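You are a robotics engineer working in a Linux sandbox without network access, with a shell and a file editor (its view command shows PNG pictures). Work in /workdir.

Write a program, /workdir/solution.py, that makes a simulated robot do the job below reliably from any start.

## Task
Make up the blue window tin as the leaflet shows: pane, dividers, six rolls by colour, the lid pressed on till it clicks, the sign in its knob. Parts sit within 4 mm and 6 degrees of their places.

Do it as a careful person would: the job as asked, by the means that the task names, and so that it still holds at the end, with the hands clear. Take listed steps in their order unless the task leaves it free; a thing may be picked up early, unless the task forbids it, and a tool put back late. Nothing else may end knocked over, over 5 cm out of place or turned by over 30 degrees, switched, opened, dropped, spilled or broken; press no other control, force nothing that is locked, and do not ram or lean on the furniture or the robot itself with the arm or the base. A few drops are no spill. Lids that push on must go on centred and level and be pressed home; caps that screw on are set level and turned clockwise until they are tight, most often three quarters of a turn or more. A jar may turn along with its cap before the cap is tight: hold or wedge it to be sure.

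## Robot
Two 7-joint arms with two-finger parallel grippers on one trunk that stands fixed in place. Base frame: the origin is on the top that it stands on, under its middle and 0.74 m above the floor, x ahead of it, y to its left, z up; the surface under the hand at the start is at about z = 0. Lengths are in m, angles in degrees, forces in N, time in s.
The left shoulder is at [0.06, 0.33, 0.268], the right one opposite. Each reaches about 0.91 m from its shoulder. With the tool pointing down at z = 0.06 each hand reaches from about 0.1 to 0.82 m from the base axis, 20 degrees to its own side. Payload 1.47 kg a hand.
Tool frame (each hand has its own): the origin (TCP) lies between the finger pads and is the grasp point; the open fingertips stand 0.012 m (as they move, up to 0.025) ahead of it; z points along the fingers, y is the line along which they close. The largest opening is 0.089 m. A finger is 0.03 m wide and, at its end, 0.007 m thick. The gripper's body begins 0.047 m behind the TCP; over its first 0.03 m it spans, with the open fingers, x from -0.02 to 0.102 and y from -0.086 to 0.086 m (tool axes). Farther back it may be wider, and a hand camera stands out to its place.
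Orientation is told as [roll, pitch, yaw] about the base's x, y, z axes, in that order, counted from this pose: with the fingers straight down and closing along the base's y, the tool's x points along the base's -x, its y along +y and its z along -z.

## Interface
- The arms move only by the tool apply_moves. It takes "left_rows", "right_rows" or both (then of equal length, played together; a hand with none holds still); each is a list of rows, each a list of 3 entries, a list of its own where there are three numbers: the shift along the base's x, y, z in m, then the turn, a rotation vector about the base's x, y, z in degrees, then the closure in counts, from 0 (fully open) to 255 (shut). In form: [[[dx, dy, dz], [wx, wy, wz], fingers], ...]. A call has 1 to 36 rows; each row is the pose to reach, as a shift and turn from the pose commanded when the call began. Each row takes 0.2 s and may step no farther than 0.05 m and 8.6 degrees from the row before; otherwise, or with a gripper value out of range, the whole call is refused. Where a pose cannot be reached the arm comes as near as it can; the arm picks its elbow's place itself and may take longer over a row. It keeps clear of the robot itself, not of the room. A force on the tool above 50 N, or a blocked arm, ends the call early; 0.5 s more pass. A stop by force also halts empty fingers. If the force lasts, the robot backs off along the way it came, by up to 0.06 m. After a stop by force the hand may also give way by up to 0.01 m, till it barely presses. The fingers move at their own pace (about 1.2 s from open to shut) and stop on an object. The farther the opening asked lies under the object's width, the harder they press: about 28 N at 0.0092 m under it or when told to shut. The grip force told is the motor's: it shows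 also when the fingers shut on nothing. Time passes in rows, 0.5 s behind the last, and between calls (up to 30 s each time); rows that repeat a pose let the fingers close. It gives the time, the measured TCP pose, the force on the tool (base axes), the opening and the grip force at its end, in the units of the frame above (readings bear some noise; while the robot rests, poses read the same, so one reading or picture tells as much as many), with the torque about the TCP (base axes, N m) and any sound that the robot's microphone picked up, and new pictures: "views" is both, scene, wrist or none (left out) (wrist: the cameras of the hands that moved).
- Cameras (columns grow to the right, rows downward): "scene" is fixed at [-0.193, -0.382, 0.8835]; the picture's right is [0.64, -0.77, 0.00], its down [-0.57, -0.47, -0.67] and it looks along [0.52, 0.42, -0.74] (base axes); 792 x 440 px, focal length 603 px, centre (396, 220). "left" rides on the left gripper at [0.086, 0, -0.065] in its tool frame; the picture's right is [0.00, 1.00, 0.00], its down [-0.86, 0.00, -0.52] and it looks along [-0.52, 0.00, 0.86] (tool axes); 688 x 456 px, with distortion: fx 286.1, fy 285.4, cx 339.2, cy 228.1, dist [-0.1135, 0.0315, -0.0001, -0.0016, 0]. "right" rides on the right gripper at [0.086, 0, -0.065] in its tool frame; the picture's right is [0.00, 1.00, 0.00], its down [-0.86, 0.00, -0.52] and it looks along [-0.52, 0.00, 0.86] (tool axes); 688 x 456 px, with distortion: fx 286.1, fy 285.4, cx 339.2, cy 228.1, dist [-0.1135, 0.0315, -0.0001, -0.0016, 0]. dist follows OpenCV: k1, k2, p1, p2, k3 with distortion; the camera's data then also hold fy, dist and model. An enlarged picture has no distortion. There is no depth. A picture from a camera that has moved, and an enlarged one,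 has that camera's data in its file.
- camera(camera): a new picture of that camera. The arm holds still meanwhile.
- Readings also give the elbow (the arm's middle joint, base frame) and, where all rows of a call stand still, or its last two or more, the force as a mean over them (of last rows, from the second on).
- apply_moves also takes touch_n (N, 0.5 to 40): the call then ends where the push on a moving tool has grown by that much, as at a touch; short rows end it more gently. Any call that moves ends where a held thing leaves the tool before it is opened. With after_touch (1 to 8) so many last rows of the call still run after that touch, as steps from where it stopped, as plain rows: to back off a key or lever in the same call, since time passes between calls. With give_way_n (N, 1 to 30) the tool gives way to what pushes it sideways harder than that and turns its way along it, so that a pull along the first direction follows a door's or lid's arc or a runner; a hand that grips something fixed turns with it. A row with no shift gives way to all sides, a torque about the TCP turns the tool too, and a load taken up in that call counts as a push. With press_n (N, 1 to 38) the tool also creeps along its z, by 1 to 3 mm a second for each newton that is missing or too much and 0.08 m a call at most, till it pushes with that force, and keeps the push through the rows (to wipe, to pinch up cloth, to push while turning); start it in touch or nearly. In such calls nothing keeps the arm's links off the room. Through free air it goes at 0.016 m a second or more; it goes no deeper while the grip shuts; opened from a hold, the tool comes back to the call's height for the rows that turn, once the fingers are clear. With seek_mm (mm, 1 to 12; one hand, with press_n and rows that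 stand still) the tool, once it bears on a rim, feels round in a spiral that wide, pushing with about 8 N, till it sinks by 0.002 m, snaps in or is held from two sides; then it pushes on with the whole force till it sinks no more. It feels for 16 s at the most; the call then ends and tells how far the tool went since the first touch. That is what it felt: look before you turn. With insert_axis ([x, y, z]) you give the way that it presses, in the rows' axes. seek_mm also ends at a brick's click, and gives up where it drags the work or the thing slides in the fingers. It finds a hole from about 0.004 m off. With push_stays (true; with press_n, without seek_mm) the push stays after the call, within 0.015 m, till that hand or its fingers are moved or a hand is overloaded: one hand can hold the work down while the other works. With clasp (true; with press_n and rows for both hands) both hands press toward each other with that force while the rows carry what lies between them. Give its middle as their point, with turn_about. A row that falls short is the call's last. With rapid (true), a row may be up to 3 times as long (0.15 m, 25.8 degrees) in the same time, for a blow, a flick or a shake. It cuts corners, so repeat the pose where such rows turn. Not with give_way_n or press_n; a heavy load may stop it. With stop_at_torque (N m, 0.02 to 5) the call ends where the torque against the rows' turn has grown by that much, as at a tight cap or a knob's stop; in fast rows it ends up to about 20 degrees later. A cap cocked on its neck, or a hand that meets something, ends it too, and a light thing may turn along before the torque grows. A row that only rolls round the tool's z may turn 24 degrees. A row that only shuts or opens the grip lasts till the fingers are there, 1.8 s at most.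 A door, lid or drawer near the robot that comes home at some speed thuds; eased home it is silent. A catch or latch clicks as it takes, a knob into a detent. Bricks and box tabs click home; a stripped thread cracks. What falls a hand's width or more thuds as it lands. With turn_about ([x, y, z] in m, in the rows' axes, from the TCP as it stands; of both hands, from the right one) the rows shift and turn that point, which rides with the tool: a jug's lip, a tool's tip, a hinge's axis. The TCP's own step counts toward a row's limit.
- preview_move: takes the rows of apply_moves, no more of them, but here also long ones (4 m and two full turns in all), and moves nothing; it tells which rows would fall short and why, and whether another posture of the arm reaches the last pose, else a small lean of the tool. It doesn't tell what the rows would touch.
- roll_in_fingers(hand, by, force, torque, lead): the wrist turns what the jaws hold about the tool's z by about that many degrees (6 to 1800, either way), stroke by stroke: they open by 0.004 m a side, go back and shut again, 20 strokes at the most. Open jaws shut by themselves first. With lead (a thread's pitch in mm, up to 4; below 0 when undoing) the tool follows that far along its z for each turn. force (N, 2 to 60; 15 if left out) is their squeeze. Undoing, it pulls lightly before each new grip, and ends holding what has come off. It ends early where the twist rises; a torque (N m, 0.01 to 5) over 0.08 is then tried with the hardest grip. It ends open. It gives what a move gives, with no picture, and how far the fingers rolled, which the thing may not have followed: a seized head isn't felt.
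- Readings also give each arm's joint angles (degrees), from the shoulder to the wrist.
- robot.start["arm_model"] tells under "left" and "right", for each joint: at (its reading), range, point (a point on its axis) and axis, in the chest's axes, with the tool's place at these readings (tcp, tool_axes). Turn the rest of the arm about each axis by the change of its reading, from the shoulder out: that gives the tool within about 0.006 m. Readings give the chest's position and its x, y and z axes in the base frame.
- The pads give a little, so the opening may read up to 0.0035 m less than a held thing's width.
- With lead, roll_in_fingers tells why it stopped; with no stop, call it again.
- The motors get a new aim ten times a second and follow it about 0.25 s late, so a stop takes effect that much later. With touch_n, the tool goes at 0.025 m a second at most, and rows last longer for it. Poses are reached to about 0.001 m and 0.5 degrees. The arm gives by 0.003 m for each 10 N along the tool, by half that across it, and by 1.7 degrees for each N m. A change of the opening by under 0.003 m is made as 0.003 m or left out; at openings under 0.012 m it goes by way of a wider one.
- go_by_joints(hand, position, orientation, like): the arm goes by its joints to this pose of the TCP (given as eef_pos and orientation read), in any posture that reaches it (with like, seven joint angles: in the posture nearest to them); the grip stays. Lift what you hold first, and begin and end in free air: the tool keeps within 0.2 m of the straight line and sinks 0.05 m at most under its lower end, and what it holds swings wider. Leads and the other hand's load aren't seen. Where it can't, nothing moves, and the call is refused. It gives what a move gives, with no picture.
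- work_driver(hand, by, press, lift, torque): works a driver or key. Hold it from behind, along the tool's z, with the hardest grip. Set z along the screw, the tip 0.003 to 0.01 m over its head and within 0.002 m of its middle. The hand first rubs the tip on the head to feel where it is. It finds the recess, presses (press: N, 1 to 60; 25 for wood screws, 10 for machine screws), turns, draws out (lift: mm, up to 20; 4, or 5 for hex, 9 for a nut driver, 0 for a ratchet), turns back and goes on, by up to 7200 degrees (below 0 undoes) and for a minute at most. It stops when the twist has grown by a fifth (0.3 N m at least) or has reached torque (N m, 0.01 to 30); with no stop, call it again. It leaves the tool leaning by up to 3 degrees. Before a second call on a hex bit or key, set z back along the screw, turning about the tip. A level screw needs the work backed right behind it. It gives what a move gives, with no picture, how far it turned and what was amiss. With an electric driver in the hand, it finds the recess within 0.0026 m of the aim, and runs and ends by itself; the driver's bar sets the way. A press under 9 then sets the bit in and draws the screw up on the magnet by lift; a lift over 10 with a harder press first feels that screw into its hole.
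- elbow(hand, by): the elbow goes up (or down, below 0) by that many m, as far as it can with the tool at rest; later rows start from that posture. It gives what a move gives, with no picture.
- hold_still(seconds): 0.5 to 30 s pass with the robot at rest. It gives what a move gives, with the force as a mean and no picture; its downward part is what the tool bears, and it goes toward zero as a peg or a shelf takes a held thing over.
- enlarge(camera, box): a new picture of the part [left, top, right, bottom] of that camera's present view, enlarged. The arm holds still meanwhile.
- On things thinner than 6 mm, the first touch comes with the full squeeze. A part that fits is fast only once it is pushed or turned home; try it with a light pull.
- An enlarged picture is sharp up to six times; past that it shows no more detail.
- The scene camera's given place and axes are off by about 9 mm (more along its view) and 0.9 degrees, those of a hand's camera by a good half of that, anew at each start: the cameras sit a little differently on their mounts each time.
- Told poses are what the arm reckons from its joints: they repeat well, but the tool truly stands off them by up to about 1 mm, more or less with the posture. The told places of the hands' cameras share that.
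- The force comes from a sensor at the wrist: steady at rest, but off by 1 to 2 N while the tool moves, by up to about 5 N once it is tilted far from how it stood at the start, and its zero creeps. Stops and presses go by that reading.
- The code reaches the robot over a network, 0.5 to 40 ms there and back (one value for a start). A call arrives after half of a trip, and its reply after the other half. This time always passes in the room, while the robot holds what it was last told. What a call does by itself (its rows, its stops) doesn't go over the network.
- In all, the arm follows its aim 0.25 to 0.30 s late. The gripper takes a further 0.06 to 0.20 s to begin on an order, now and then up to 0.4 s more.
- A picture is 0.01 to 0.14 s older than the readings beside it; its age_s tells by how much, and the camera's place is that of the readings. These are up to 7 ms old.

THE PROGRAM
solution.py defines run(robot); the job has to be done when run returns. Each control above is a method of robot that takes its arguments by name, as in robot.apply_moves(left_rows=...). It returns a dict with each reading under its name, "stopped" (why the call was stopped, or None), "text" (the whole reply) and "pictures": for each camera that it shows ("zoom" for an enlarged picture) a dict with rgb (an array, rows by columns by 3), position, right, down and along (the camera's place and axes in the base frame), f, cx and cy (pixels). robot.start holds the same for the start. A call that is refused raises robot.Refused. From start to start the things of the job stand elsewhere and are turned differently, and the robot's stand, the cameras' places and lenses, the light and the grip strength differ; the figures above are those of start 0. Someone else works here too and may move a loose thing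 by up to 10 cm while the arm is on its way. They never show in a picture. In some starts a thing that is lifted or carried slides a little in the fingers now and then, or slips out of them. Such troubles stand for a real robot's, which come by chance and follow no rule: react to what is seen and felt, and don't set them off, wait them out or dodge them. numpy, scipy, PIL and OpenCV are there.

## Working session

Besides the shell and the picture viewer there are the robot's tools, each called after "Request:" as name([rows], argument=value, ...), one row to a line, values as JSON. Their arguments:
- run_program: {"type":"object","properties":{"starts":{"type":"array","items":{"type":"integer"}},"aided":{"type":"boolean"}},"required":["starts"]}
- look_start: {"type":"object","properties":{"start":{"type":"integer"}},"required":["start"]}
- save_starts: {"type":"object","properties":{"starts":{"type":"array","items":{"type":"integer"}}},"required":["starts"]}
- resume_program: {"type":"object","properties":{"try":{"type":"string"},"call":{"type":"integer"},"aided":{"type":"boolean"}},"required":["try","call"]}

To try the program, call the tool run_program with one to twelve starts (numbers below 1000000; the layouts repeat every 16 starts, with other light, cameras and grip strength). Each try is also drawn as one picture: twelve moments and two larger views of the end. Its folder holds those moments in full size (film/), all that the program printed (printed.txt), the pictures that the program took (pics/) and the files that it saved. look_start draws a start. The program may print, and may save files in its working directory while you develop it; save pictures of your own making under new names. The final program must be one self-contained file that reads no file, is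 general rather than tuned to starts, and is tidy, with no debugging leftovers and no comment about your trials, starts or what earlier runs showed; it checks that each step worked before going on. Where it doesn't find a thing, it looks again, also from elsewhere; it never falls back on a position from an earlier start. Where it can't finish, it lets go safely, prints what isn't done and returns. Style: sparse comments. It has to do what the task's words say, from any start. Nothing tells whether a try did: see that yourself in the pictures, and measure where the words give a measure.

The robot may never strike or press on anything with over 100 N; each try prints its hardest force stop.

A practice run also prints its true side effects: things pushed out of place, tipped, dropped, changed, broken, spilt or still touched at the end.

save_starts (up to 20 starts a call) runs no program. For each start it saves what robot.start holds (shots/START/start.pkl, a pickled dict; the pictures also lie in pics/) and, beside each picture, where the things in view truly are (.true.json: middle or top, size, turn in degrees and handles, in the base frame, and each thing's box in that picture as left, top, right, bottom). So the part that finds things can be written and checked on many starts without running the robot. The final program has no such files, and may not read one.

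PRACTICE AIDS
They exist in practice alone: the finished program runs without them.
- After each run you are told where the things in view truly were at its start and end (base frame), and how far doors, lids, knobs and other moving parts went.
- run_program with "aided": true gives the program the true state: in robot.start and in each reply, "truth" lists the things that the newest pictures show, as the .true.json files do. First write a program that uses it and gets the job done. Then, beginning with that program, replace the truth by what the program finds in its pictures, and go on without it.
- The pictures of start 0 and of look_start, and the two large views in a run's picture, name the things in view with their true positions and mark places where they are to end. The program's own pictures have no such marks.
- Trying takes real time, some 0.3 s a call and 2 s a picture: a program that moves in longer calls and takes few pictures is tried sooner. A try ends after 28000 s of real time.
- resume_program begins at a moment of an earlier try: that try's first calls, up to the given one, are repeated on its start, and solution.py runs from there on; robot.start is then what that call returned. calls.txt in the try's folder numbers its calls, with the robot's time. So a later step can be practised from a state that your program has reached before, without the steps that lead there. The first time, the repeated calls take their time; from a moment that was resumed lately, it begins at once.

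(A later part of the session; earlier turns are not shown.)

```bash
cd /workdir; cp main.py main_v7.py; grep -v -E "review|recover|calibrate" runs/027_start341/log.txt | cut -c1-190; python3 resbuild.py "[1,2,3]" "[4,5]" ".238,.043" && python3 -c "import solution"
```

```text
   592 find_parts #64  missing: short divider
   636 find_parts #90 short divider None  missing: short divider
   661 find_fallen:short_divider #102 [0.86, 0.87, 0.86, 0.86, 0.7, 0.7] [361.1 395.7 8.2][64.1 -1.6 93.3] vs truth [1.7 -1.2 1.0] tilt 66
   710 inspect:short_divider #129 left [0.66, 0.68, 0.71, 0.78, 0.85, 0.87, 0.72, 0.74, 0.85] [359.2 393.8 10.8][67.3 -0.1 93.3] vs truth [0.3 0.5 0.2] tilt 66
   757 nudge:short_divider #147 
   772 inspect:short_divider #157 left [0.76, 0.7, 0.78, 0.81, 0.87, 0.86, 0.75, 0.75, 0.87] [356.3 438.2 11.2][67.3 -0.1 93.3] vs truth [-0.3 0.9 0.4] tilt 66
   820 nudge:short_divider #175 
   835 inspect:short_divider #185 left [0.73, 0.7, 0.75, 0.8, 0.84, 0.84, 0.79, 0.76, 0.85] [353.4 483.6 10.6][67.3 0.5 93.5] vs truth [0.4 0.7 -0.6] tilt 66
   860 pick:short_divider #194 left [0.72] cost 4 tilt 23 0.0559 [48.0 16.0 28.0][90.0 0.0 0.0]
   886 hand_over:short_divider #210 ([0.78], '[-20.0 0.0 65.0][180.0 0.0 -0.0]')
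   890 tin_in_place #214 (np.True_, [0.73])
   900 lower #217 [-0.3 -0.3 74.6][-0.1 0.0 -0.1]
   913 lower #220 [-0.2 0.1 17.2][-0.1 0.0 -0.1]
   939 check:short_divider #238 True [0.97, 0.97] [-0.0 0.0 0.0][-0.0 -0.2 -0.2] vs truth [0.9 -0.6 0.0] tilt 0
   943 END mem 429 [('pane', 0), ('long divider', 0), ('short divider', 0), ('white roll', 0), ('white roll', 0), ('pink roll', 0), ('pink roll', 0), ('green roll', 0), ('green roll', 0), ('
```

Request:
resume_program(try="025_start349", call=255, aided=true)

```text
start 349: the program ran to its end; ended at 942 s after 258 calls; force stops 0; side effects: none; picture: runs/028_start349/film.png
truly, at the start (base frame, m): blue window tin middle [0.336, 0.185, 0.045], turned 28.0 degrees; window pane middle [0.518, 0.472, 0.05], turned -87.0 degrees; long divider middle [0.468, 0.469, 0.036], turned -87.0 degrees; short divider middle [0.37, 0.434, 0.036], turned -87.0 degrees; short divider middle [0.417, 0.497, 0.036], turned -87.0 degrees; yellow sign middle [0.318, 0.462, 0.036], turned -87.0 degrees; white cracker roll middle [0.394, -0.13, 0.057], turned -88.0 degrees; white cracker roll middle [0.46, -0.339, 0.025], turned -12.0 degrees; pink cracker roll middle [0.383, -0.214, 0.057], turned -48.0 degrees; pink cracker roll middle [0.487, -0.056, 0.057], turned -128.0 degrees; green cracker roll middle [0.406, -0.046, 0.057], turned -128.0 degrees; green cracker roll middle [0.491, -0.148, 0.057], turned -72.0 degrees; blue tin lid middle [0.244, -0.149, 0.037], turned -95.0 degrees; roll board middle [0.343, -0.123, 0.004], turned -98.0 degrees; slotted board middle [0.418, 0.467, 0.011], turned -87.0 degrees; cracker tin leaflet middle [0.65, 0.145, 0.133], turned -96.0 degrees
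truly, at the end (base frame, m): blue window tin middle [0.334, 0.186, 0.045], turned 27.0 degrees; window pane middle [0.518, 0.472, 0.05], turned -87.0 degrees; long divider middle [0.334, 0.188, 0.032], turned -153.0 degrees; short divider middle [0.301, 0.171, 0.032], turned 117.0 degrees; short divider middle [0.366, 0.204, 0.032], turned 117.0 degrees; yellow sign middle [0.318, 0.462, 0.036], turned -87.0 degrees; white cracker roll middle [0.394, -0.13, 0.057], turned -88.0 degrees; white cracker roll middle [0.285, 0.123, 0.053], turned -125.0 degrees; pink cracker roll middle [0.383, -0.214, 0.057], turned -48.0 degrees; pink cracker roll middle [0.487, -0.056, 0.057], turned -128.0 degrees; green cracker roll middle [0.406, -0.046, 0.057], turned -128.0 degrees; green cracker roll middle [0.491, -0.148, 0.057], turned -72.0 degrees; blue tin lid middle [0.244, -0.149, 0.037], turned -95.0 degrees; roll board middle [0.343, -0.123, 0.004], turned -98.0 degrees; slotted board middle [0.418, 0.467, 0.011], turned -87.0 degrees
Not done: pane, white roll, pink roll, pink roll, green roll, green roll, lid, sign
```

```bash
cd /workdir && ls && diff main.py main_v7.py && wc -l main.py && cat build.py && cat devtail.py
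```

```text
build.py
cal1.npy
data.py
dev.py
devtail.py
dropbuild.sh
droptail.py
ed.py
fit1.npy
geo.py
lib0.py
log.txt
main.py
main_v1.py
main_v2.py
main_v3.py
main_v4.py
main_v5.py
main_v6.py
main_v7.py
mont.py
moved.py
o0.txt
o1.txt
off.py
p1_vision.py
pic.py
pics
proto.py
proto2.py
proto3.py
resbuild.py
runs
see.py
shots
solution.py
start0
sumlog.py
t1.py
t10.py
t11.py
t12.py
t13.py
t14.py
t15.py
t16.py
t17.py
t18.py
t19.py
t2.py
t20.py
t21.py
t22.py
t23.py
t24.py
t25.py
t26.py
t27.py
t28.py
t29.py
t3.py
t30.py
t31.py
t32.py
t33.py
t34.py
t35.py
t36.py
t37.py
t38.py
t39.py
t4.py
t5.py
t6.py
t7.py
t8.py
t9.py
v
verify.py
1401 main.py
open('solution.py','w').write(open('main.py').read()+open('devtail.py').read())


# ======== development logging only ========
import warnings as _w; _w.simplefilter("ignore", UserWarning)
import resource as _res, pickle as _pk, time as _time, traceback as _tb
_LOG = open('log.txt', 'w')
_S = {}
def _log(*a):
    print('%6.0f' % _S['spy'].clock, *a, file=_LOG, flush=True)
def _f(v, k=1000): return '[' + ' '.join('%.1f' % (x * k) for x in v) + ']'
def _p(p): return 'None' if p is None else _f(p[:3, 3]) + _f(Rotation.from_matrix(p[:3, :3]).as_euler('xyz', degrees=True), 1)
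def _d(a, b):
    d = inverse(a) @ b
    return _f(d[:3, 3]) + _f(Rotation.from_matrix(d[:3, :3]).as_rotvec(degrees=True), 1)
class _Spy:
    def __init__(s, robot):
        s._r, s.n, s.log, s.Refused, s.last, s.tag, s.clock, s.truth, s.hide = robot, 0, [], robot.Refused, robot.start, [], 0, [], True
        s.start = {k: v for k, v in robot.start.items() if k != 'truth'}
    def __getattr__(s, name):
        f = getattr(s._r, name)
        def call(**kw):
            s.n += 1
            try: r = f(**kw)
            except s.Refused as e:
                _log('  REFUSED #%d' % s.n, name, kw.get('hand'), np.round(kw.get('position', 0), 3), np.round(kw.get('orientation', 0)), str(e)[:200]); raise
            if 'left_eef_pos' in r: s.last = r; s.clock = r['clock']
            truth = r.pop('truth', None)
            if truth: s.truth = truth
            extra = [l for l in r['text'].split('\n') if not l.startswith(('left', 'right', 'chest', 'clock'))]
            if extra and name not in ('camera', 'enlarge'):
                k = kw.get('hand') or ('left' if 'left_rows' in kw else 'right')
                _log('  #%d' % s.n, name, k, _f(r[k + '_eef_pos']), 'F', r[k + '_wrist_force'], 'w', r[k + '_width'], ' | '.join(extra).split('; the commanded')[0].replace('the force on the tool changed by as much as was asked','touch')[:160])
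            for k, p in r.get('pictures', {}).items():
                s.log.append(dict({a: b for a, b in p.items() if a != 'rgb'}, n=s.n, side=kw.get('camera', k), tag=' '.join(s.tag), truth=truth,
                    state={a: b for a, b in s.last.items() if a.startswith(('left', 'right'))}))
            return r
        return call
def _true(thing):
    if thing.pose is None: return ''
    c = apply(thing.pose, UP * (0 if isinstance(thing, Roll) else getattr(thing, 'top', 0.09) / 2) + [0, 0.0015 * (thing.name == 'tin'), 0])
    T = [t for t in _S['spy'].truth if thing.name.replace(' roll', ' cracker').replace('tin', 'window tin') in t['name'] and 'leaflet' not in t['name']]
    if not T: return ''
    t = min(T, key=lambda t: np.linalg.norm(t['centre'] - c))
    return 'vs truth %s tilt %s' % (_f(thing.pose[:3, :3].T @ (c - t['centre'])), t['tilt'])
def _wrap(cls, name, after=None):
    f = getattr(cls, name)
    def g(self, *a, **k):
        spy = _S['spy']; label = name + ''.join(':' + x.name.replace(' ', '_') for x in a if isinstance(x, Thing)); spy.tag.append(label); _S['fits'] = []
        try:
            r = f(self, *a, **k)
            if after: _log(label, '#%d' % spy.n, after(self, r, *a))
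            return r
        except Trouble as e:
            if not getattr(e, 'told', 0): e.told = 1; _log('TROUBLE #%d' % spy.n, label, e, _S['fits'][-3:])
            raise
        finally: spy.tag.pop()
    setattr(cls, name, g)
_support = support
def support(*a, **k):
    r = _support(*a, **k); _S['fits'].append(round(float(r), 2))
    if a[1] in (TIN, CLOSED_TIN): _S['tin'] = _S['fits'][-1]
    return r
_crinkles = crinkles
def crinkles(*a):
    r = _crinkles(*a); _log('   crinkles %.4f' % r, _S['fits'][-1:]); return r
_wrap(Job, 'overview'); _wrap(Job, 'recover', lambda j, r: '')
_wrap(Job, 'calibrate', lambda j, r, h, g: (h.side, _S['fits'], _f(h.mount[:3]), _f(h.mount[3:], 1), _p(j.tin.pose), _true(j.tin)))
_wrap(Job, 'find_parts', lambda j, r, v: ' '.join('%s %s %s' % (t.name, _p(t.pose), _true(t)) for t in j.parts if t.lost_at is not None and not t.placed) + ' ' + 'missing: ' + ','.join(t.name for t in [j.leaflet] + j.parts if t.pose is None))
_wrap(Job, 'inspect', lambda j, r, h, p: ' '.join(map(str, (h.side, _S['fits'], _p(p.pose), _true(p)))))
_wrap(Job, 'review', lambda j, r, h, *a: ' '.join(map(str, (h.side, _S.get('tin'), _p(j.tin.pose), _true(j.tin)))))
_wrap(Job, 'check', lambda j, r, v, p, *t: ' '.join(map(str, (p.placed, _S['fits'], p.pose is not None and _d(j.seat(p), p.pose), _true(p)))))
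_wrap(Job, 'pick', lambda j, r, p, g: ' '.join(map(str, (g.hand.side, _S['fits'], 'cost %.0f tilt %.0f' % (g.cost, tilt_of(g.grasp @ DOWN)), g.hand.width, _p(g.hold) if p.lying else ''))))
_wrap(Job, 'find_fallen', lambda j, r, v, p, l: ' '.join(map(str, (_S['fits'][-6:], _p(p.pose), _true(p))))); _wrap(Job, 'find_again')
_wrap(Job, 'hand_over', lambda j, r, *a: (_S['fits'], _p(r[1])))
_wrap(Job, 'tin_in_place', lambda j, r, *a: (r, _S['fits']))
_wrap(Job, 'lower', lambda j, r, h, seat, hold, *a: _d(seat, h.pose @ inverse(hold)))
_wrap(Job, 'nudge', lambda j, r, *a: ''); _wrap(Job, 'set_in'); _wrap(Job, 'press_lid')
_run = run
def run(robot):
    spy = _S['spy'] = _Spy(robot); _S['fits'] = []; jobs = []; init = Job.__init__
    def keep(j, r): init(j, r); jobs.append(j)
    Job.__init__ = keep
    try: _run(spy)
    except Exception: _log(_tb.format_exc()); raise
    finally:
        _log('END', 'mem', _res.getrusage(0).ru_maxrss // 1024, [(p.name, p.tries) for p in jobs[0].parts if p.tries != 1 or not p.placed])
        _pk.dump(spy.log, open('meta.pkl', 'wb')); _pk.dump({h.side: h.mount for h in jobs[0].hands}, open('mount.pkl', 'wb'))
```

```bash
cd /workdir && sed -n 1,480p main.py
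```

```text
"""Makes up the blue window tin: pane, dividers, six rolls, lid and sign."""
from collections import namedtuple
from contextlib import suppress
from functools import lru_cache
from itertools import product

import cv2
import numpy as np
from scipy.optimize import linear_sum_assignment
from scipy.spatial.distance import cdist
from scipy.spatial.transform import Rotation

UP = np.array([0.0, 0.0, 1.0])
MM = 0.001
OPEN = 0.089
FLOOR = 0.004
CARRY = 0.24


def frame(x=0.0, y=0.0, z=0.0, roll=0.0, pitch=0.0, yaw=0.0):
    pose = np.eye(4)
    pose[:3, :3] = Rotation.from_euler("xyz", [roll, pitch, yaw], degrees=True).as_matrix()
    pose[:3, 3] = x, y, z
    return pose


def apply(pose, points):
    return np.asarray(points) @ pose[:3, :3].T + pose[:3, 3]


def unit(v):
    return v / (np.linalg.norm(v, axis=-1, keepdims=True) + 1e-12)


def heading(pose):
    return np.degrees(np.arctan2(pose[1, 0], pose[0, 0]))


def apart(a, b):
    return np.linalg.norm(a[:2, 3] - b[:2, 3])


def tilt_of(pose):
    return np.degrees(np.arccos(np.clip(pose[2, 2], -1, 1)))


def turn_between(a, b):
    return Rotation.from_matrix(b[:3, :3] @ a[:3, :3].T).as_rotvec(degrees=True)


def levelled(pose):
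    return frame(*pose[:3, 3], yaw=heading(pose))


def at_height(pose, z):
    return frame(z=z - pose[2, 3]) @ pose


def upward(axis):
    """The most upward direction square to the axis."""
    return unit(UP - axis[2] * axis)


def axes_at(point, x, z):
    pose = frame(*point)
    pose[:3, :3] = np.transpose([x, np.cross(z, x), z])
    return pose


inverse = np.linalg.inv
DOWN = frame(pitch=180)

# Weights of log red, green and blue that are higher on a thing than beside it.
BLUE = (-1.0, 0.0, 1.0)
BRIGHT = (0.33, 0.33, 0.33)
DARK = (-0.33, -0.33, -0.33)
TAN = (0.8, 0.2, -0.5)
TAN_ON_YELLOW = (2.5, -2.0, -0.3)
YELLOW = (0.3, 1.0, -0.7)
YELLOW_ON_TAN = (-1.0, 1.6, -0.6)
GLASS = (-3.0, 1.7, 1.5)
PINK = (0.6, -1.0, 0.4)
GREEN = (-0.5, 1.0, -0.5)
TINTS = {"white": BRIGHT, "pink": PINK, "green": GREEN}


class Boxes:
    """A thing made of boxes, each (x0, x1, y0, y1, z0, z1) in mm."""

    def __init__(self, boxes, tint, step=7, bevel=0.0, above=-np.inf):
        self.tint, self.bevel = tint, bevel * MM
        boxes = np.array(boxes, float).reshape(-1, 3, 2) * MM
        self.low, self.high = boxes.min(2), boxes.max(2)
        samples, axes = [], np.eye(3)
        for low, high in zip(self.low, self.high):
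            for k, s, t in product(range(3), (-1, 1), (-1, 1)):
                if high[k] > low[k]:
                    a, b = s * axes[k - 1], t * axes[k - 2]
                    count = max(3, round((high[k] - low[k]) / (step * MM)))
                    for u in np.arange(1, count + 1) / (count + 1):
                        point = low + (high - low) * ((a + b > 0) + u * axes[k])
                        samples.append((point, axes[k], a, b))
        self.samples = np.array([s for s in samples if s[0][2] > above * MM]).transpose(1, 0, 2)

    def outline(self, eye):
        """Points of the silhouette, with its direction and the way out of it."""
        points, along, a, b = self.samples
        sight = eye - points
        out = unit(np.cross(along, sight))
        out *= np.sign((out * (a + b)).sum(1))[:, None]
        ray = (points + 0.5 * MM * out - eye)[:, None] + 1e-12
        t = np.stack([(self.low - eye) / ray, (self.high - eye) / ray])
        backed = (t.min(0).max(2) <= t.max(0).min(2)).any(1)
        keep = ((a * sight).sum(1) * (b * sight).sum(1) < 0) & ~backed
        points = points - self.bevel * np.minimum((out * a).sum(1), (out * b).sum(1))[:, None] * out
        return points[keep], along[keep], out[keep]

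    def distance(self, points):
        d = np.maximum(self.low - points[:, None], points[:, None] - self.high)
        return (np.linalg.norm(np.maximum(d, 0), axis=2) + np.minimum(d.max(2), 0)).min(1)


class Cylinder:
    """A cracker roll about its middle, with its axis along z. The crackers show inside a clear film."""
    radius, half, film = 0.0235, 0.0472, 0.0016
    ring = np.array([(np.cos(a), np.sin(a), 0) for a in np.arange(40) * np.pi / 20])

    def __init__(self, tint):
        self.tint = tint

    def outline(self, eye):
        facing, parts = self.ring @ eye > self.radius, []
        for side in (-1, 1):
            on_end = side * eye[2] > self.half
            rim = self.ring[facing != on_end]
            parts.append((self.radius * rim + side * self.half * UP, np.cross(UP, rim), rim if on_end else side * UP + 0 * rim))
            if np.linalg.norm(eye[:2]) > 2 * self.radius:
                a = np.arctan2(eye[1], eye[0]) + side * np.arccos(self.radius / np.linalg.norm(eye[:2]))
                out = np.tile([np.cos(a), np.sin(a), 0], (20, 1))
                parts.append((self.radius * out + np.linspace(-0.045, 0.045, 20)[:, None] * UP, UP + 0 * out, out))
        return map(np.concatenate, zip(*parts))

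    def distance(self, points):
        d = np.stack([np.hypot(points[:, 0], points[:, 1]) - self.radius, abs(points[:, 2]) - self.half], 1)
        return np.linalg.norm(np.maximum(d, 0), axis=1) + np.minimum(d.max(1), 0) - self.film


class RollEnd(Cylinder):
    """The rim and the hole of a roll's upper end."""

    def outline(self, eye):
        out = np.r_[self.ring, self.ring[::2]]
        radius = np.repeat([0.0243, 0.0082], [40, 20])[:, None]
        return radius * out + 0.0468 * UP, np.cross(UP, out), out


def face(length, width, z, tint, step=7):
    return Boxes([(-length / 2, length / 2, -width / 2, width / 2, z, z)], tint, step)


def mirrored(*boxes):
    return [(side * x0, side * x1, *rest) for x0, x1, *rest in boxes for side in (-1, 1)]


WALLS = [(-111.5, 111.5, 73.5, 76.5, 0, 90), (-114.7, 114.7, 76.5, 79.7, 74.5, 78),
         *mirrored((108.5, 111.5, -76.5, 76.5, 0, 90), (111.5, 114.7, -76.5, 76.5, 74.5, 78),
                   (77.3, 111.5, -76.5, -73.5, 0, 90), (78, 92, -73.5, -65.7, 0, 86))]
TIN = Boxes([(-111.5, 111.5, -76.5, 76.5, 0, 20), *WALLS], BLUE, bevel=0.9)
CLOSED_TIN = Boxes([(-111.5, 111.5, -76.5, 76.5, 0, 80), (-115, 115, -80, 80, 78.5, 110)], BLUE, bevel=0.9)
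ROLL_END = RollEnd(None)


def fingertips(width):
    return 0.025 - 0.013 * (width / 0.089) ** 2.3


def finger(width, side):
    """Points on the hull of one finger and its links, in the tool frame; the first six are on its end."""
    tip = fingertips(width)
    knots = np.array([(-0.077, 0.02, 0.045), (-0.047, 0.02, 0.042), (-0.02, 0.016, 0.018), (tip - 0.01, 0.015, 0.013), (tip, 0.015, 0.007)])
    levels = np.transpose([np.interp(np.linspace(tip, -0.077, 11), knots[:, 0], values) for values in knots.T])
    return np.array([(x, side * (width / 2 + y), z) for z, half, thick in levels for x in (-half, 0, half) for y in (0, thick)])


class View:
    """One picture. The mount is its camera's error (m, degrees), shared with the hand that refines it."""

    def __init__(self, picture, mount, tool, width):
        self.picture, self.mount, self.cache = picture, mount, {}
        self.told = np.eye(4)
        self.told[:3, :3] = Rotation.from_matrix(np.array([picture[k] for k in ("right", "down", "along")]).T).as_matrix()
        self.told[:3, 3] = picture["position"]
        self.log = np.log(picture["rgb"].astype(np.float32) + 15)
        self.free = np.ones(self.log.shape[:2], np.uint8)
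        for side in (-1, 1):
            hull = finger(width, side)
            hull = apply(tool, hull[hull[:, 2] > -0.05])
            hull = cv2.convexHull(self.project(hull).clip(-5000, 5000).astype(np.int32))
            cv2.fillConvexPoly(self.free, hull, 0)
        self.free[[0, 1, -2, -1]] = self.free[:, [0, 1, -2, -1]] = 0

    def camera(self, change=0):
        return self.told @ frame(*(self.mount + change))

    def project(self, points, change=0):
        p = self.picture
        v = apply(inverse(self.camera(change)), points)
        depth = np.maximum(v[..., 2], 0.5 * np.hypot(v[..., 0], v[..., 1]) + 1e-6)
        x, y = v[..., 0] / depth, v[..., 1] / depth
        k1, k2, p1, p2, k3 = p.get("dist", np.zeros(5))
        r = x * x + y * y
        x, y = x * k + 2 * p1 * x * y + p2 * (r + 2 * x * x), y * k + p1 * (r + 2 * y * y) + 2 * p2 * x * y
        return np.stack([p["cx"] + p["f"] * x, p["cy"] + p.get("fy", p["f"]) * y], -1).astype(np.float32) - 0.5

    def sees(self, uv):
        return sample(self.free, uv, cv2.INTER_NEAREST, cv2.BORDER_CONSTANT) > 0

    def edges(self, tint, blur):
        key = tint, round(float(blur) * 2) / 2
        if key not in self.cache:
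            self.cache = {old: field for old, field in self.cache.items() if old[0] == tint}
            self.cache[key] = edge_field(self.log, tint, max(key[1], 0.8))
        return self.cache[key]

    def outline(self, shape, pose):
        """The shape's visible outline: its points, their pixels and the normals in the picture."""
        points, along, out = shape.outline((inverse(pose) @ self.camera())[:3, 3])
        uv, ahead, outside = self.project(apply(pose, [points, points + MM * along, points + MM * out]))
        normal = unit(ahead - uv)[:, ::-1] * np.float32([1, -1])
        normal *= np.sign((normal * (outside - uv)).sum(1))[:, None]
        seen = self.sees(uv)
        return points[seen], uv[seen], normal[seen]

    def flow(self, points, pose, with_mount=False):
        """How the pixels shift with the pose's six values (and with the mount's)."""
        steps = np.diag([MM, MM, MM, 0.3, 0.3, 0.3])
        moved = [self.project(apply(pose @ frame(*s), points)) for s in steps]
        if with_mount:
            moved += [self.project(apply(pose, points), s) for s in steps]
        size = np.resize(steps.sum(0), len(moved))
        return (np.array(moved) - self.project(apply(pose, points))) / size[:, None, None]


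def sample(image, uv, mode=cv2.INTER_LINEAR, border=cv2.BORDER_REPLICATE):
    if not uv.size:
        return np.zeros(uv.shape[:-1] + image.shape[2:], image.dtype)
    grid = uv.astype(np.float32).reshape(-1, uv.shape[-2], 2)
    return cv2.remap(image, grid, None, mode, borderMode=border).reshape(uv.shape[:-1] + image.shape[2:])


def edge_field(log, tint, blur, knee=0.12):
    """Edge vectors of length below one: downhill in the tint, or at doubled angles if there is none."""
    weights = np.float32([tint] if tint else [BRIGHT, BLUE, PINK])
    smooth = cv2.GaussianBlur(log @ weights.T, (0, 0), blur).reshape(*log.shape[:2], -1)
    dy, dx = np.gradient(smooth, axis=(0, 1))
    g = -(dx + 1j * dy) * np.float32(2.5 * np.hypot(blur, 1))
    g = g[..., 0] / (abs(g[..., 0]) + 2 * knee) if tint else (g * g).sum(2) / ((abs(g) ** 2).sum(2) + knee ** 2)
    return np.dstack([g.real, g.imag]).astype(np.float32)


def directions(normal, tint):
    x, y = normal.T
    return normal if tint else np.stack([x * x - y * y, 2 * x * y], 1)


def search(views, shape, pose, spread, rounds=4, tries=1500):
    """The pose within the spread (m, degrees) whose outline lies best on edges."""
    spread, random = np.array(spread, float), np.random.default_rng(0)
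    for _ in range(rounds):
        steps = random.uniform(-1, 1, (tries, 6)) * spread
        steps[0], score = 0, np.zeros(tries)
        for view in views:
            points, uv, normal = view.outline(shape, pose)
            if len(points):
                shift = np.tensordot(steps, view.flow(points, pose), 1)
                field = view.edges(shape.tint, min(np.abs(shift[:50]).mean() / 4, 3))
                found = sample(field, uv + shift, cv2.INTER_NEAREST, cv2.BORDER_CONSTANT)
                score += found.reshape(tries, -1) @ directions(normal, shape.tint).ravel()
        pose = pose @ frame(*steps[score.argmax()])
        spread = spread * 0.45
    return pose


def match(view, shape, pose, window):
    """For each point of the outline: the offset of the edge nearby, in pixels, and its strength."""
    points, uv, normal = view.outline(shape, pose)
    offsets = np.arange(-window - 1, window + 1.1, 0.5)
    line = uv[:, None] + offsets[:, None] * normal[:, None]
    profile = (sample(view.edges(shape.tint, 1), line) * directions(normal, shape.tint)[:, None]).sum(2) * view.sees(line)
    peak = (profile[:, 1:-1] > profile[:, :-2]) & (profile[:, 1:-1] >= profile[:, 2:])
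    best = (peak * profile[:, 1:-1] * np.exp(-0.5 * (offsets[1:-1] / window) ** 2)).argmax(1)
    rows = np.arange(len(points))
    a, b, c = (profile[rows, best + k] for k in range(3))
    offset = offsets[best + 1] + 0.25 * (a - c) / np.minimum(a - 2 * b + c, -1e-6) * peak[rows, best]
    return points, normal, offset, np.maximum(b, 0) * peak[rows, best]


def refine(views, shape, pose, spread, windows=(4, 3, 2, 2), mount=None):
    """Least squares on the outline's edges; given the views' mount, that is refined as well."""
    scale = np.array(spread, float) if mount is None else np.r_[spread, [5 * MM] * 3, [0.6] * 3]
    for window in windows:
        slopes, offsets, strengths = [], [], []
        for view in views:
            points, normal, offset, strength = match(view, shape, pose, window)
            slopes.append((view.flow(points, pose, mount is not None) * normal).sum(2).T * scale)
            offsets.append(offset)
            strengths.append(strength)
        slope, offset, strength = map(np.concatenate, (slopes, offsets, strengths))
        prior = np.zeros(len(scale)) if mount is None else np.r_[np.zeros(6), mount / scale[6:]]
        step = np.zeros(len(scale))
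        for width in np.geomspace(window, window / 3, 5):
            weighted = slope.T * strength ** 2 / (1 + ((offset - slope @ step) / width) ** 2) ** 2
            step = np.linalg.solve(weighted @ slope + 2 * np.eye(len(scale)), weighted @ offset - 2 * prior)
        pose = pose @ frame(*(step * scale)[:6])
        if mount is not None:
            mount += (step * scale)[6:]
    return pose


def support(views, shape, pose, window=2):
    """The share of the visible outline that lies on edges."""
    hits = []
    for view in views:
        _, _, offset, strength = match(view, shape, pose, window)
        hits += list(np.clip(strength / 0.4, 0, 1) * (abs(offset) < 0.75 * window))
    return sum(hits) / max(len(hits), 20)


def fit(views, shape, pose, spread):
    pose = refine(views, shape, search(views, shape, pose, spread), spread)
    return pose, support(views, shape, pose)


CELL = 0.003
GRID = np.stack(np.meshgrid(np.arange(0.03, 0.69, CELL), np.arange(-0.69, 0.75, CELL), 0), -1)[:, :, 0]


def edges_from_above(views, level, tint, blur):
    """The mean edge field of the views, laid on the grid at that height."""
    field, seen = 0, 0
    for view in views:
        uv = view.project(GRID + level * UP)
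        free = cv2.erode(view.sees(uv).astype(np.float32), np.ones((5, 5)))[..., None]
        field += edge_field(sample(cv2.blur(view.log, (2, 2)), uv), tint, blur) * free
        seen += free
    return field / np.maximum(seen, 2)


def sweep(views, shape, rest, level, turns, count, avoid=(), blur=1.5, near=None, spacing=0.035):
    """Likely places on the table of a shape in that resting pose, by its outline at one level; best first."""
    points, _, out = shape.outline(apply(inverse(rest), 10 * UP))
    points, out = apply(rest, points), out @ rest[:3, :3].T
    points, out = (a[abs(points[:, 2] - level) < 0.03] for a in (points, out))
    field = edges_from_above(views, level, shape.tint, blur)
    reach = int(np.linalg.norm(points[:, :2], axis=1).max() / CELL) + 2
    scores = []
    for turn in turns:
        kernel = np.zeros((2 * reach + 1, 2 * reach + 1, 2), np.float32)
        columns, rows = (np.round(apply(frame(yaw=turn), points)[:, :2] / CELL).astype(int) + reach).T
        np.add.at(kernel, (rows, columns), directions(unit(apply(frame(yaw=turn), out)[:, :2]), shape.tint) / len(points))
        scores.append(sum(cv2.filter2D(field[..., k], -1, kernel[..., k], borderType=cv2.BORDER_CONSTANT) for k in (0, 1)))
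    best, score, found = np.argmax(scores, 0), np.max(scores, 0), []
    for thing in avoid:
        score[thing.distance(GRID.reshape(-1, 3) + 0.02 * UP).reshape(score.shape) < 0.018] = -1
    if near is not None:
        score *= np.clip(1.5 - np.linalg.norm(GRID[..., :2] - near[:2, 3], axis=2) / 0.2, 0.3, 1)
    for _ in range(count):
        at = np.unravel_index(score.argmax(), score.shape)
        found.append(frame(*GRID[at], yaw=turns[best[at]]) @ rest)
        score[np.linalg.norm(GRID - GRID[at], axis=2) < spacing] = -1
    return found


def best_fit(views, shape, guesses, spread):
    return max((fit(views, shape, pose, spread) for pose in guesses), key=lambda found: found[1], default=(None, 0))


def colour_of(views, pose):
    ring, values = Cylinder.ring[::4], []
    for view in views:
        eye = (inverse(pose) @ view.camera())[:3, 3]
        if abs(unit(eye)[2]) > 0.7:
            points = 0.017 * ring + np.sign(eye[2]) * Cylinder.half * UP
        else:
            points = Cylinder.radius * unit(eye * [1, 1, 0]) + np.r_[-0.04:-0.015:5j, 0.015:0.04:5j][:, None] * UP
        uv = view.project(apply(pose, points))
        values += list(sample(view.log, uv)[view.sees(uv)] @ GREEN)
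    green = np.median(values or [0])
    return "green" if green > 0.22 else "pink" if green < -0.22 else "white"


def crinkles(view, pose):
    """How rough a roll's end is along its radii: the open end is crinkled, the folded one smooth."""
    points = np.arange(0.005, 0.0215, MM)[:, None, None] * Cylinder.ring + Cylinder.half * UP
    shade = sample(cv2.GaussianBlur(view.log @ np.float32(BRIGHT), (0, 0), 1.5), view.project(apply(pose, points)))
    return np.median(abs(np.diff(shade, axis=0)))


def upside_down(views, plate, pose):
    """Whether a plate's slots or print show at the mirrored places instead of their own."""
    def contrast(view, place):
        rows = plate.marks[:, None] * UP + np.linspace(-0.45, 0.45, 15)[:, None] * [plate.length, 0, 0]
        marks, rows = (sample(view.log, view.project(apply(place, points))) for points in (plate.marks, rows))
        return abs(marks - np.median(rows, 1)).sum()

    return sum(contrast(view, pose @ plate.flip) - contrast(view, pose) for view in views) > 0


class Trouble(Exception):
    """A step did not go as it should."""


class Unreachable(Trouble):
    """The arm did not get to a pose."""


class Thing:
    def __init__(self, name, shape, body=None, pose=None):
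        self.name, self.shape, self.body, self.pose = name, shape, body or shape, pose

    def distance(self, points):
        return self.body.distance(apply(inverse(self.pose), points))


Grip = namedtuple("Grip", "width opening squeeze release")
Plan = namedtuple("Plan", "cost hand grip grasp hold")
SLOPES = [frame(), *(frame(**{axis: angle}) for axis in ("roll", "pitch") for angle in (20, -20, 40, -40))]


class Part(Thing):
    """A thing that goes into the tin. Its seat is its pose in the tin's frame."""
    turns, tilts, raises, foot = (0, 180), (0, 15, -15, 25, -25, 35, -35, 45, -45), (0,), 0.0
    placed, tries, lying, inverted, lost_at, doubted, trail = False, 0, False, False, None, None, ()

    def set_pose(self, pose, inside=False):
        self.pose = pose

    def measure(self, views):
        return fit(views, self.shape, self.pose, self.spread)

    def lose(self, near):
        self.pose = None
        if self.lost_at is None:
            self.lost_at = near

    def hold(self, tilt=0):
        """The tool's pose in the part's frame, leaning about the line along which the fingers close."""
        tip, sin, cos = fingertips(self.grip.width), np.sin(np.radians(tilt)), np.cos(np.radians(tilt))
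        z = self.top - self.depth + tip * cos + 0.011 * abs(sin)
        return frame(x=(tip - 0.008) * sin, z=z) @ DOWN @ frame(pitch=tilt)


class Plate(Part):
    """A flat part; its origin is the middle of its lower edge. The marks (x, z in mm) tell its top from its foot."""
    grip, depth = Grip(0.003, 0.022, 0.0, 0.016), 0.02

    def __init__(self, name, length, height, tints, seat, marks=()):
        box, (fallen, slotted, seated) = [(-length / 2, length / 2, -1.5, 1.5, 0, height)], tints
        super().__init__(name, Boxes(box, fallen, step=4))
        self.face, self.upper = face(length, height, 0, fallen), Boxes(box, fallen, step=4, above=16)
        self.in_slot = Boxes(box, slotted, step=4, above=16)
        self.stub = Boxes([(-12, 12, -1.5, 1.5, 0, height)], slotted, step=2, above=height - 1)
        self.edge = Boxes(box, seated, step=4, above=height - 1)
        self.length, self.top, self.size, self.seat = length * MM, height * MM, length / 2 * MM + 0.02, seat
        self.marks = np.array([(x, 0, z) for x, z in marks]).reshape(-1, 3) * MM
        self.centre, self.flip = self.top / 2 * UP, frame(z=self.top, roll=180)
        self.core = np.array(list(product(np.linspace(-0.5, 0.5, 5) * self.length, [0], (0, self.top / 2, self.top))))

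    def set_pose(self, pose, inside=False):
        self.inverted = tilt_of(pose) > 122 and len(self.marks) > 0
        self.pose = pose @ self.flip if tilt_of(pose) > 122 else pose
        self.lying, leaning = tilt_of(self.pose) > 58, tilt_of(pose) > 15
        self.depth = 0.012 if leaning else 0.02
        self.shape = self.edge if inside else self.body if leaning else self.in_slot
        self.spread = [0, 0.003, 0.004, 0, 1.5, 1] if inside else [0.01, 0.005, 0.004, *((8, 3, 5) if leaning else (3, 2, 2))]

    def misfit(self, views, pose):
        """How plainly the upper edge stops short of its ends or runs on past them, as another plate's would."""
        within, beyond = ([support(views, self.stub, pose @ frame(side * (self.length / 2 + x))) for side in (-1, 1)]
```

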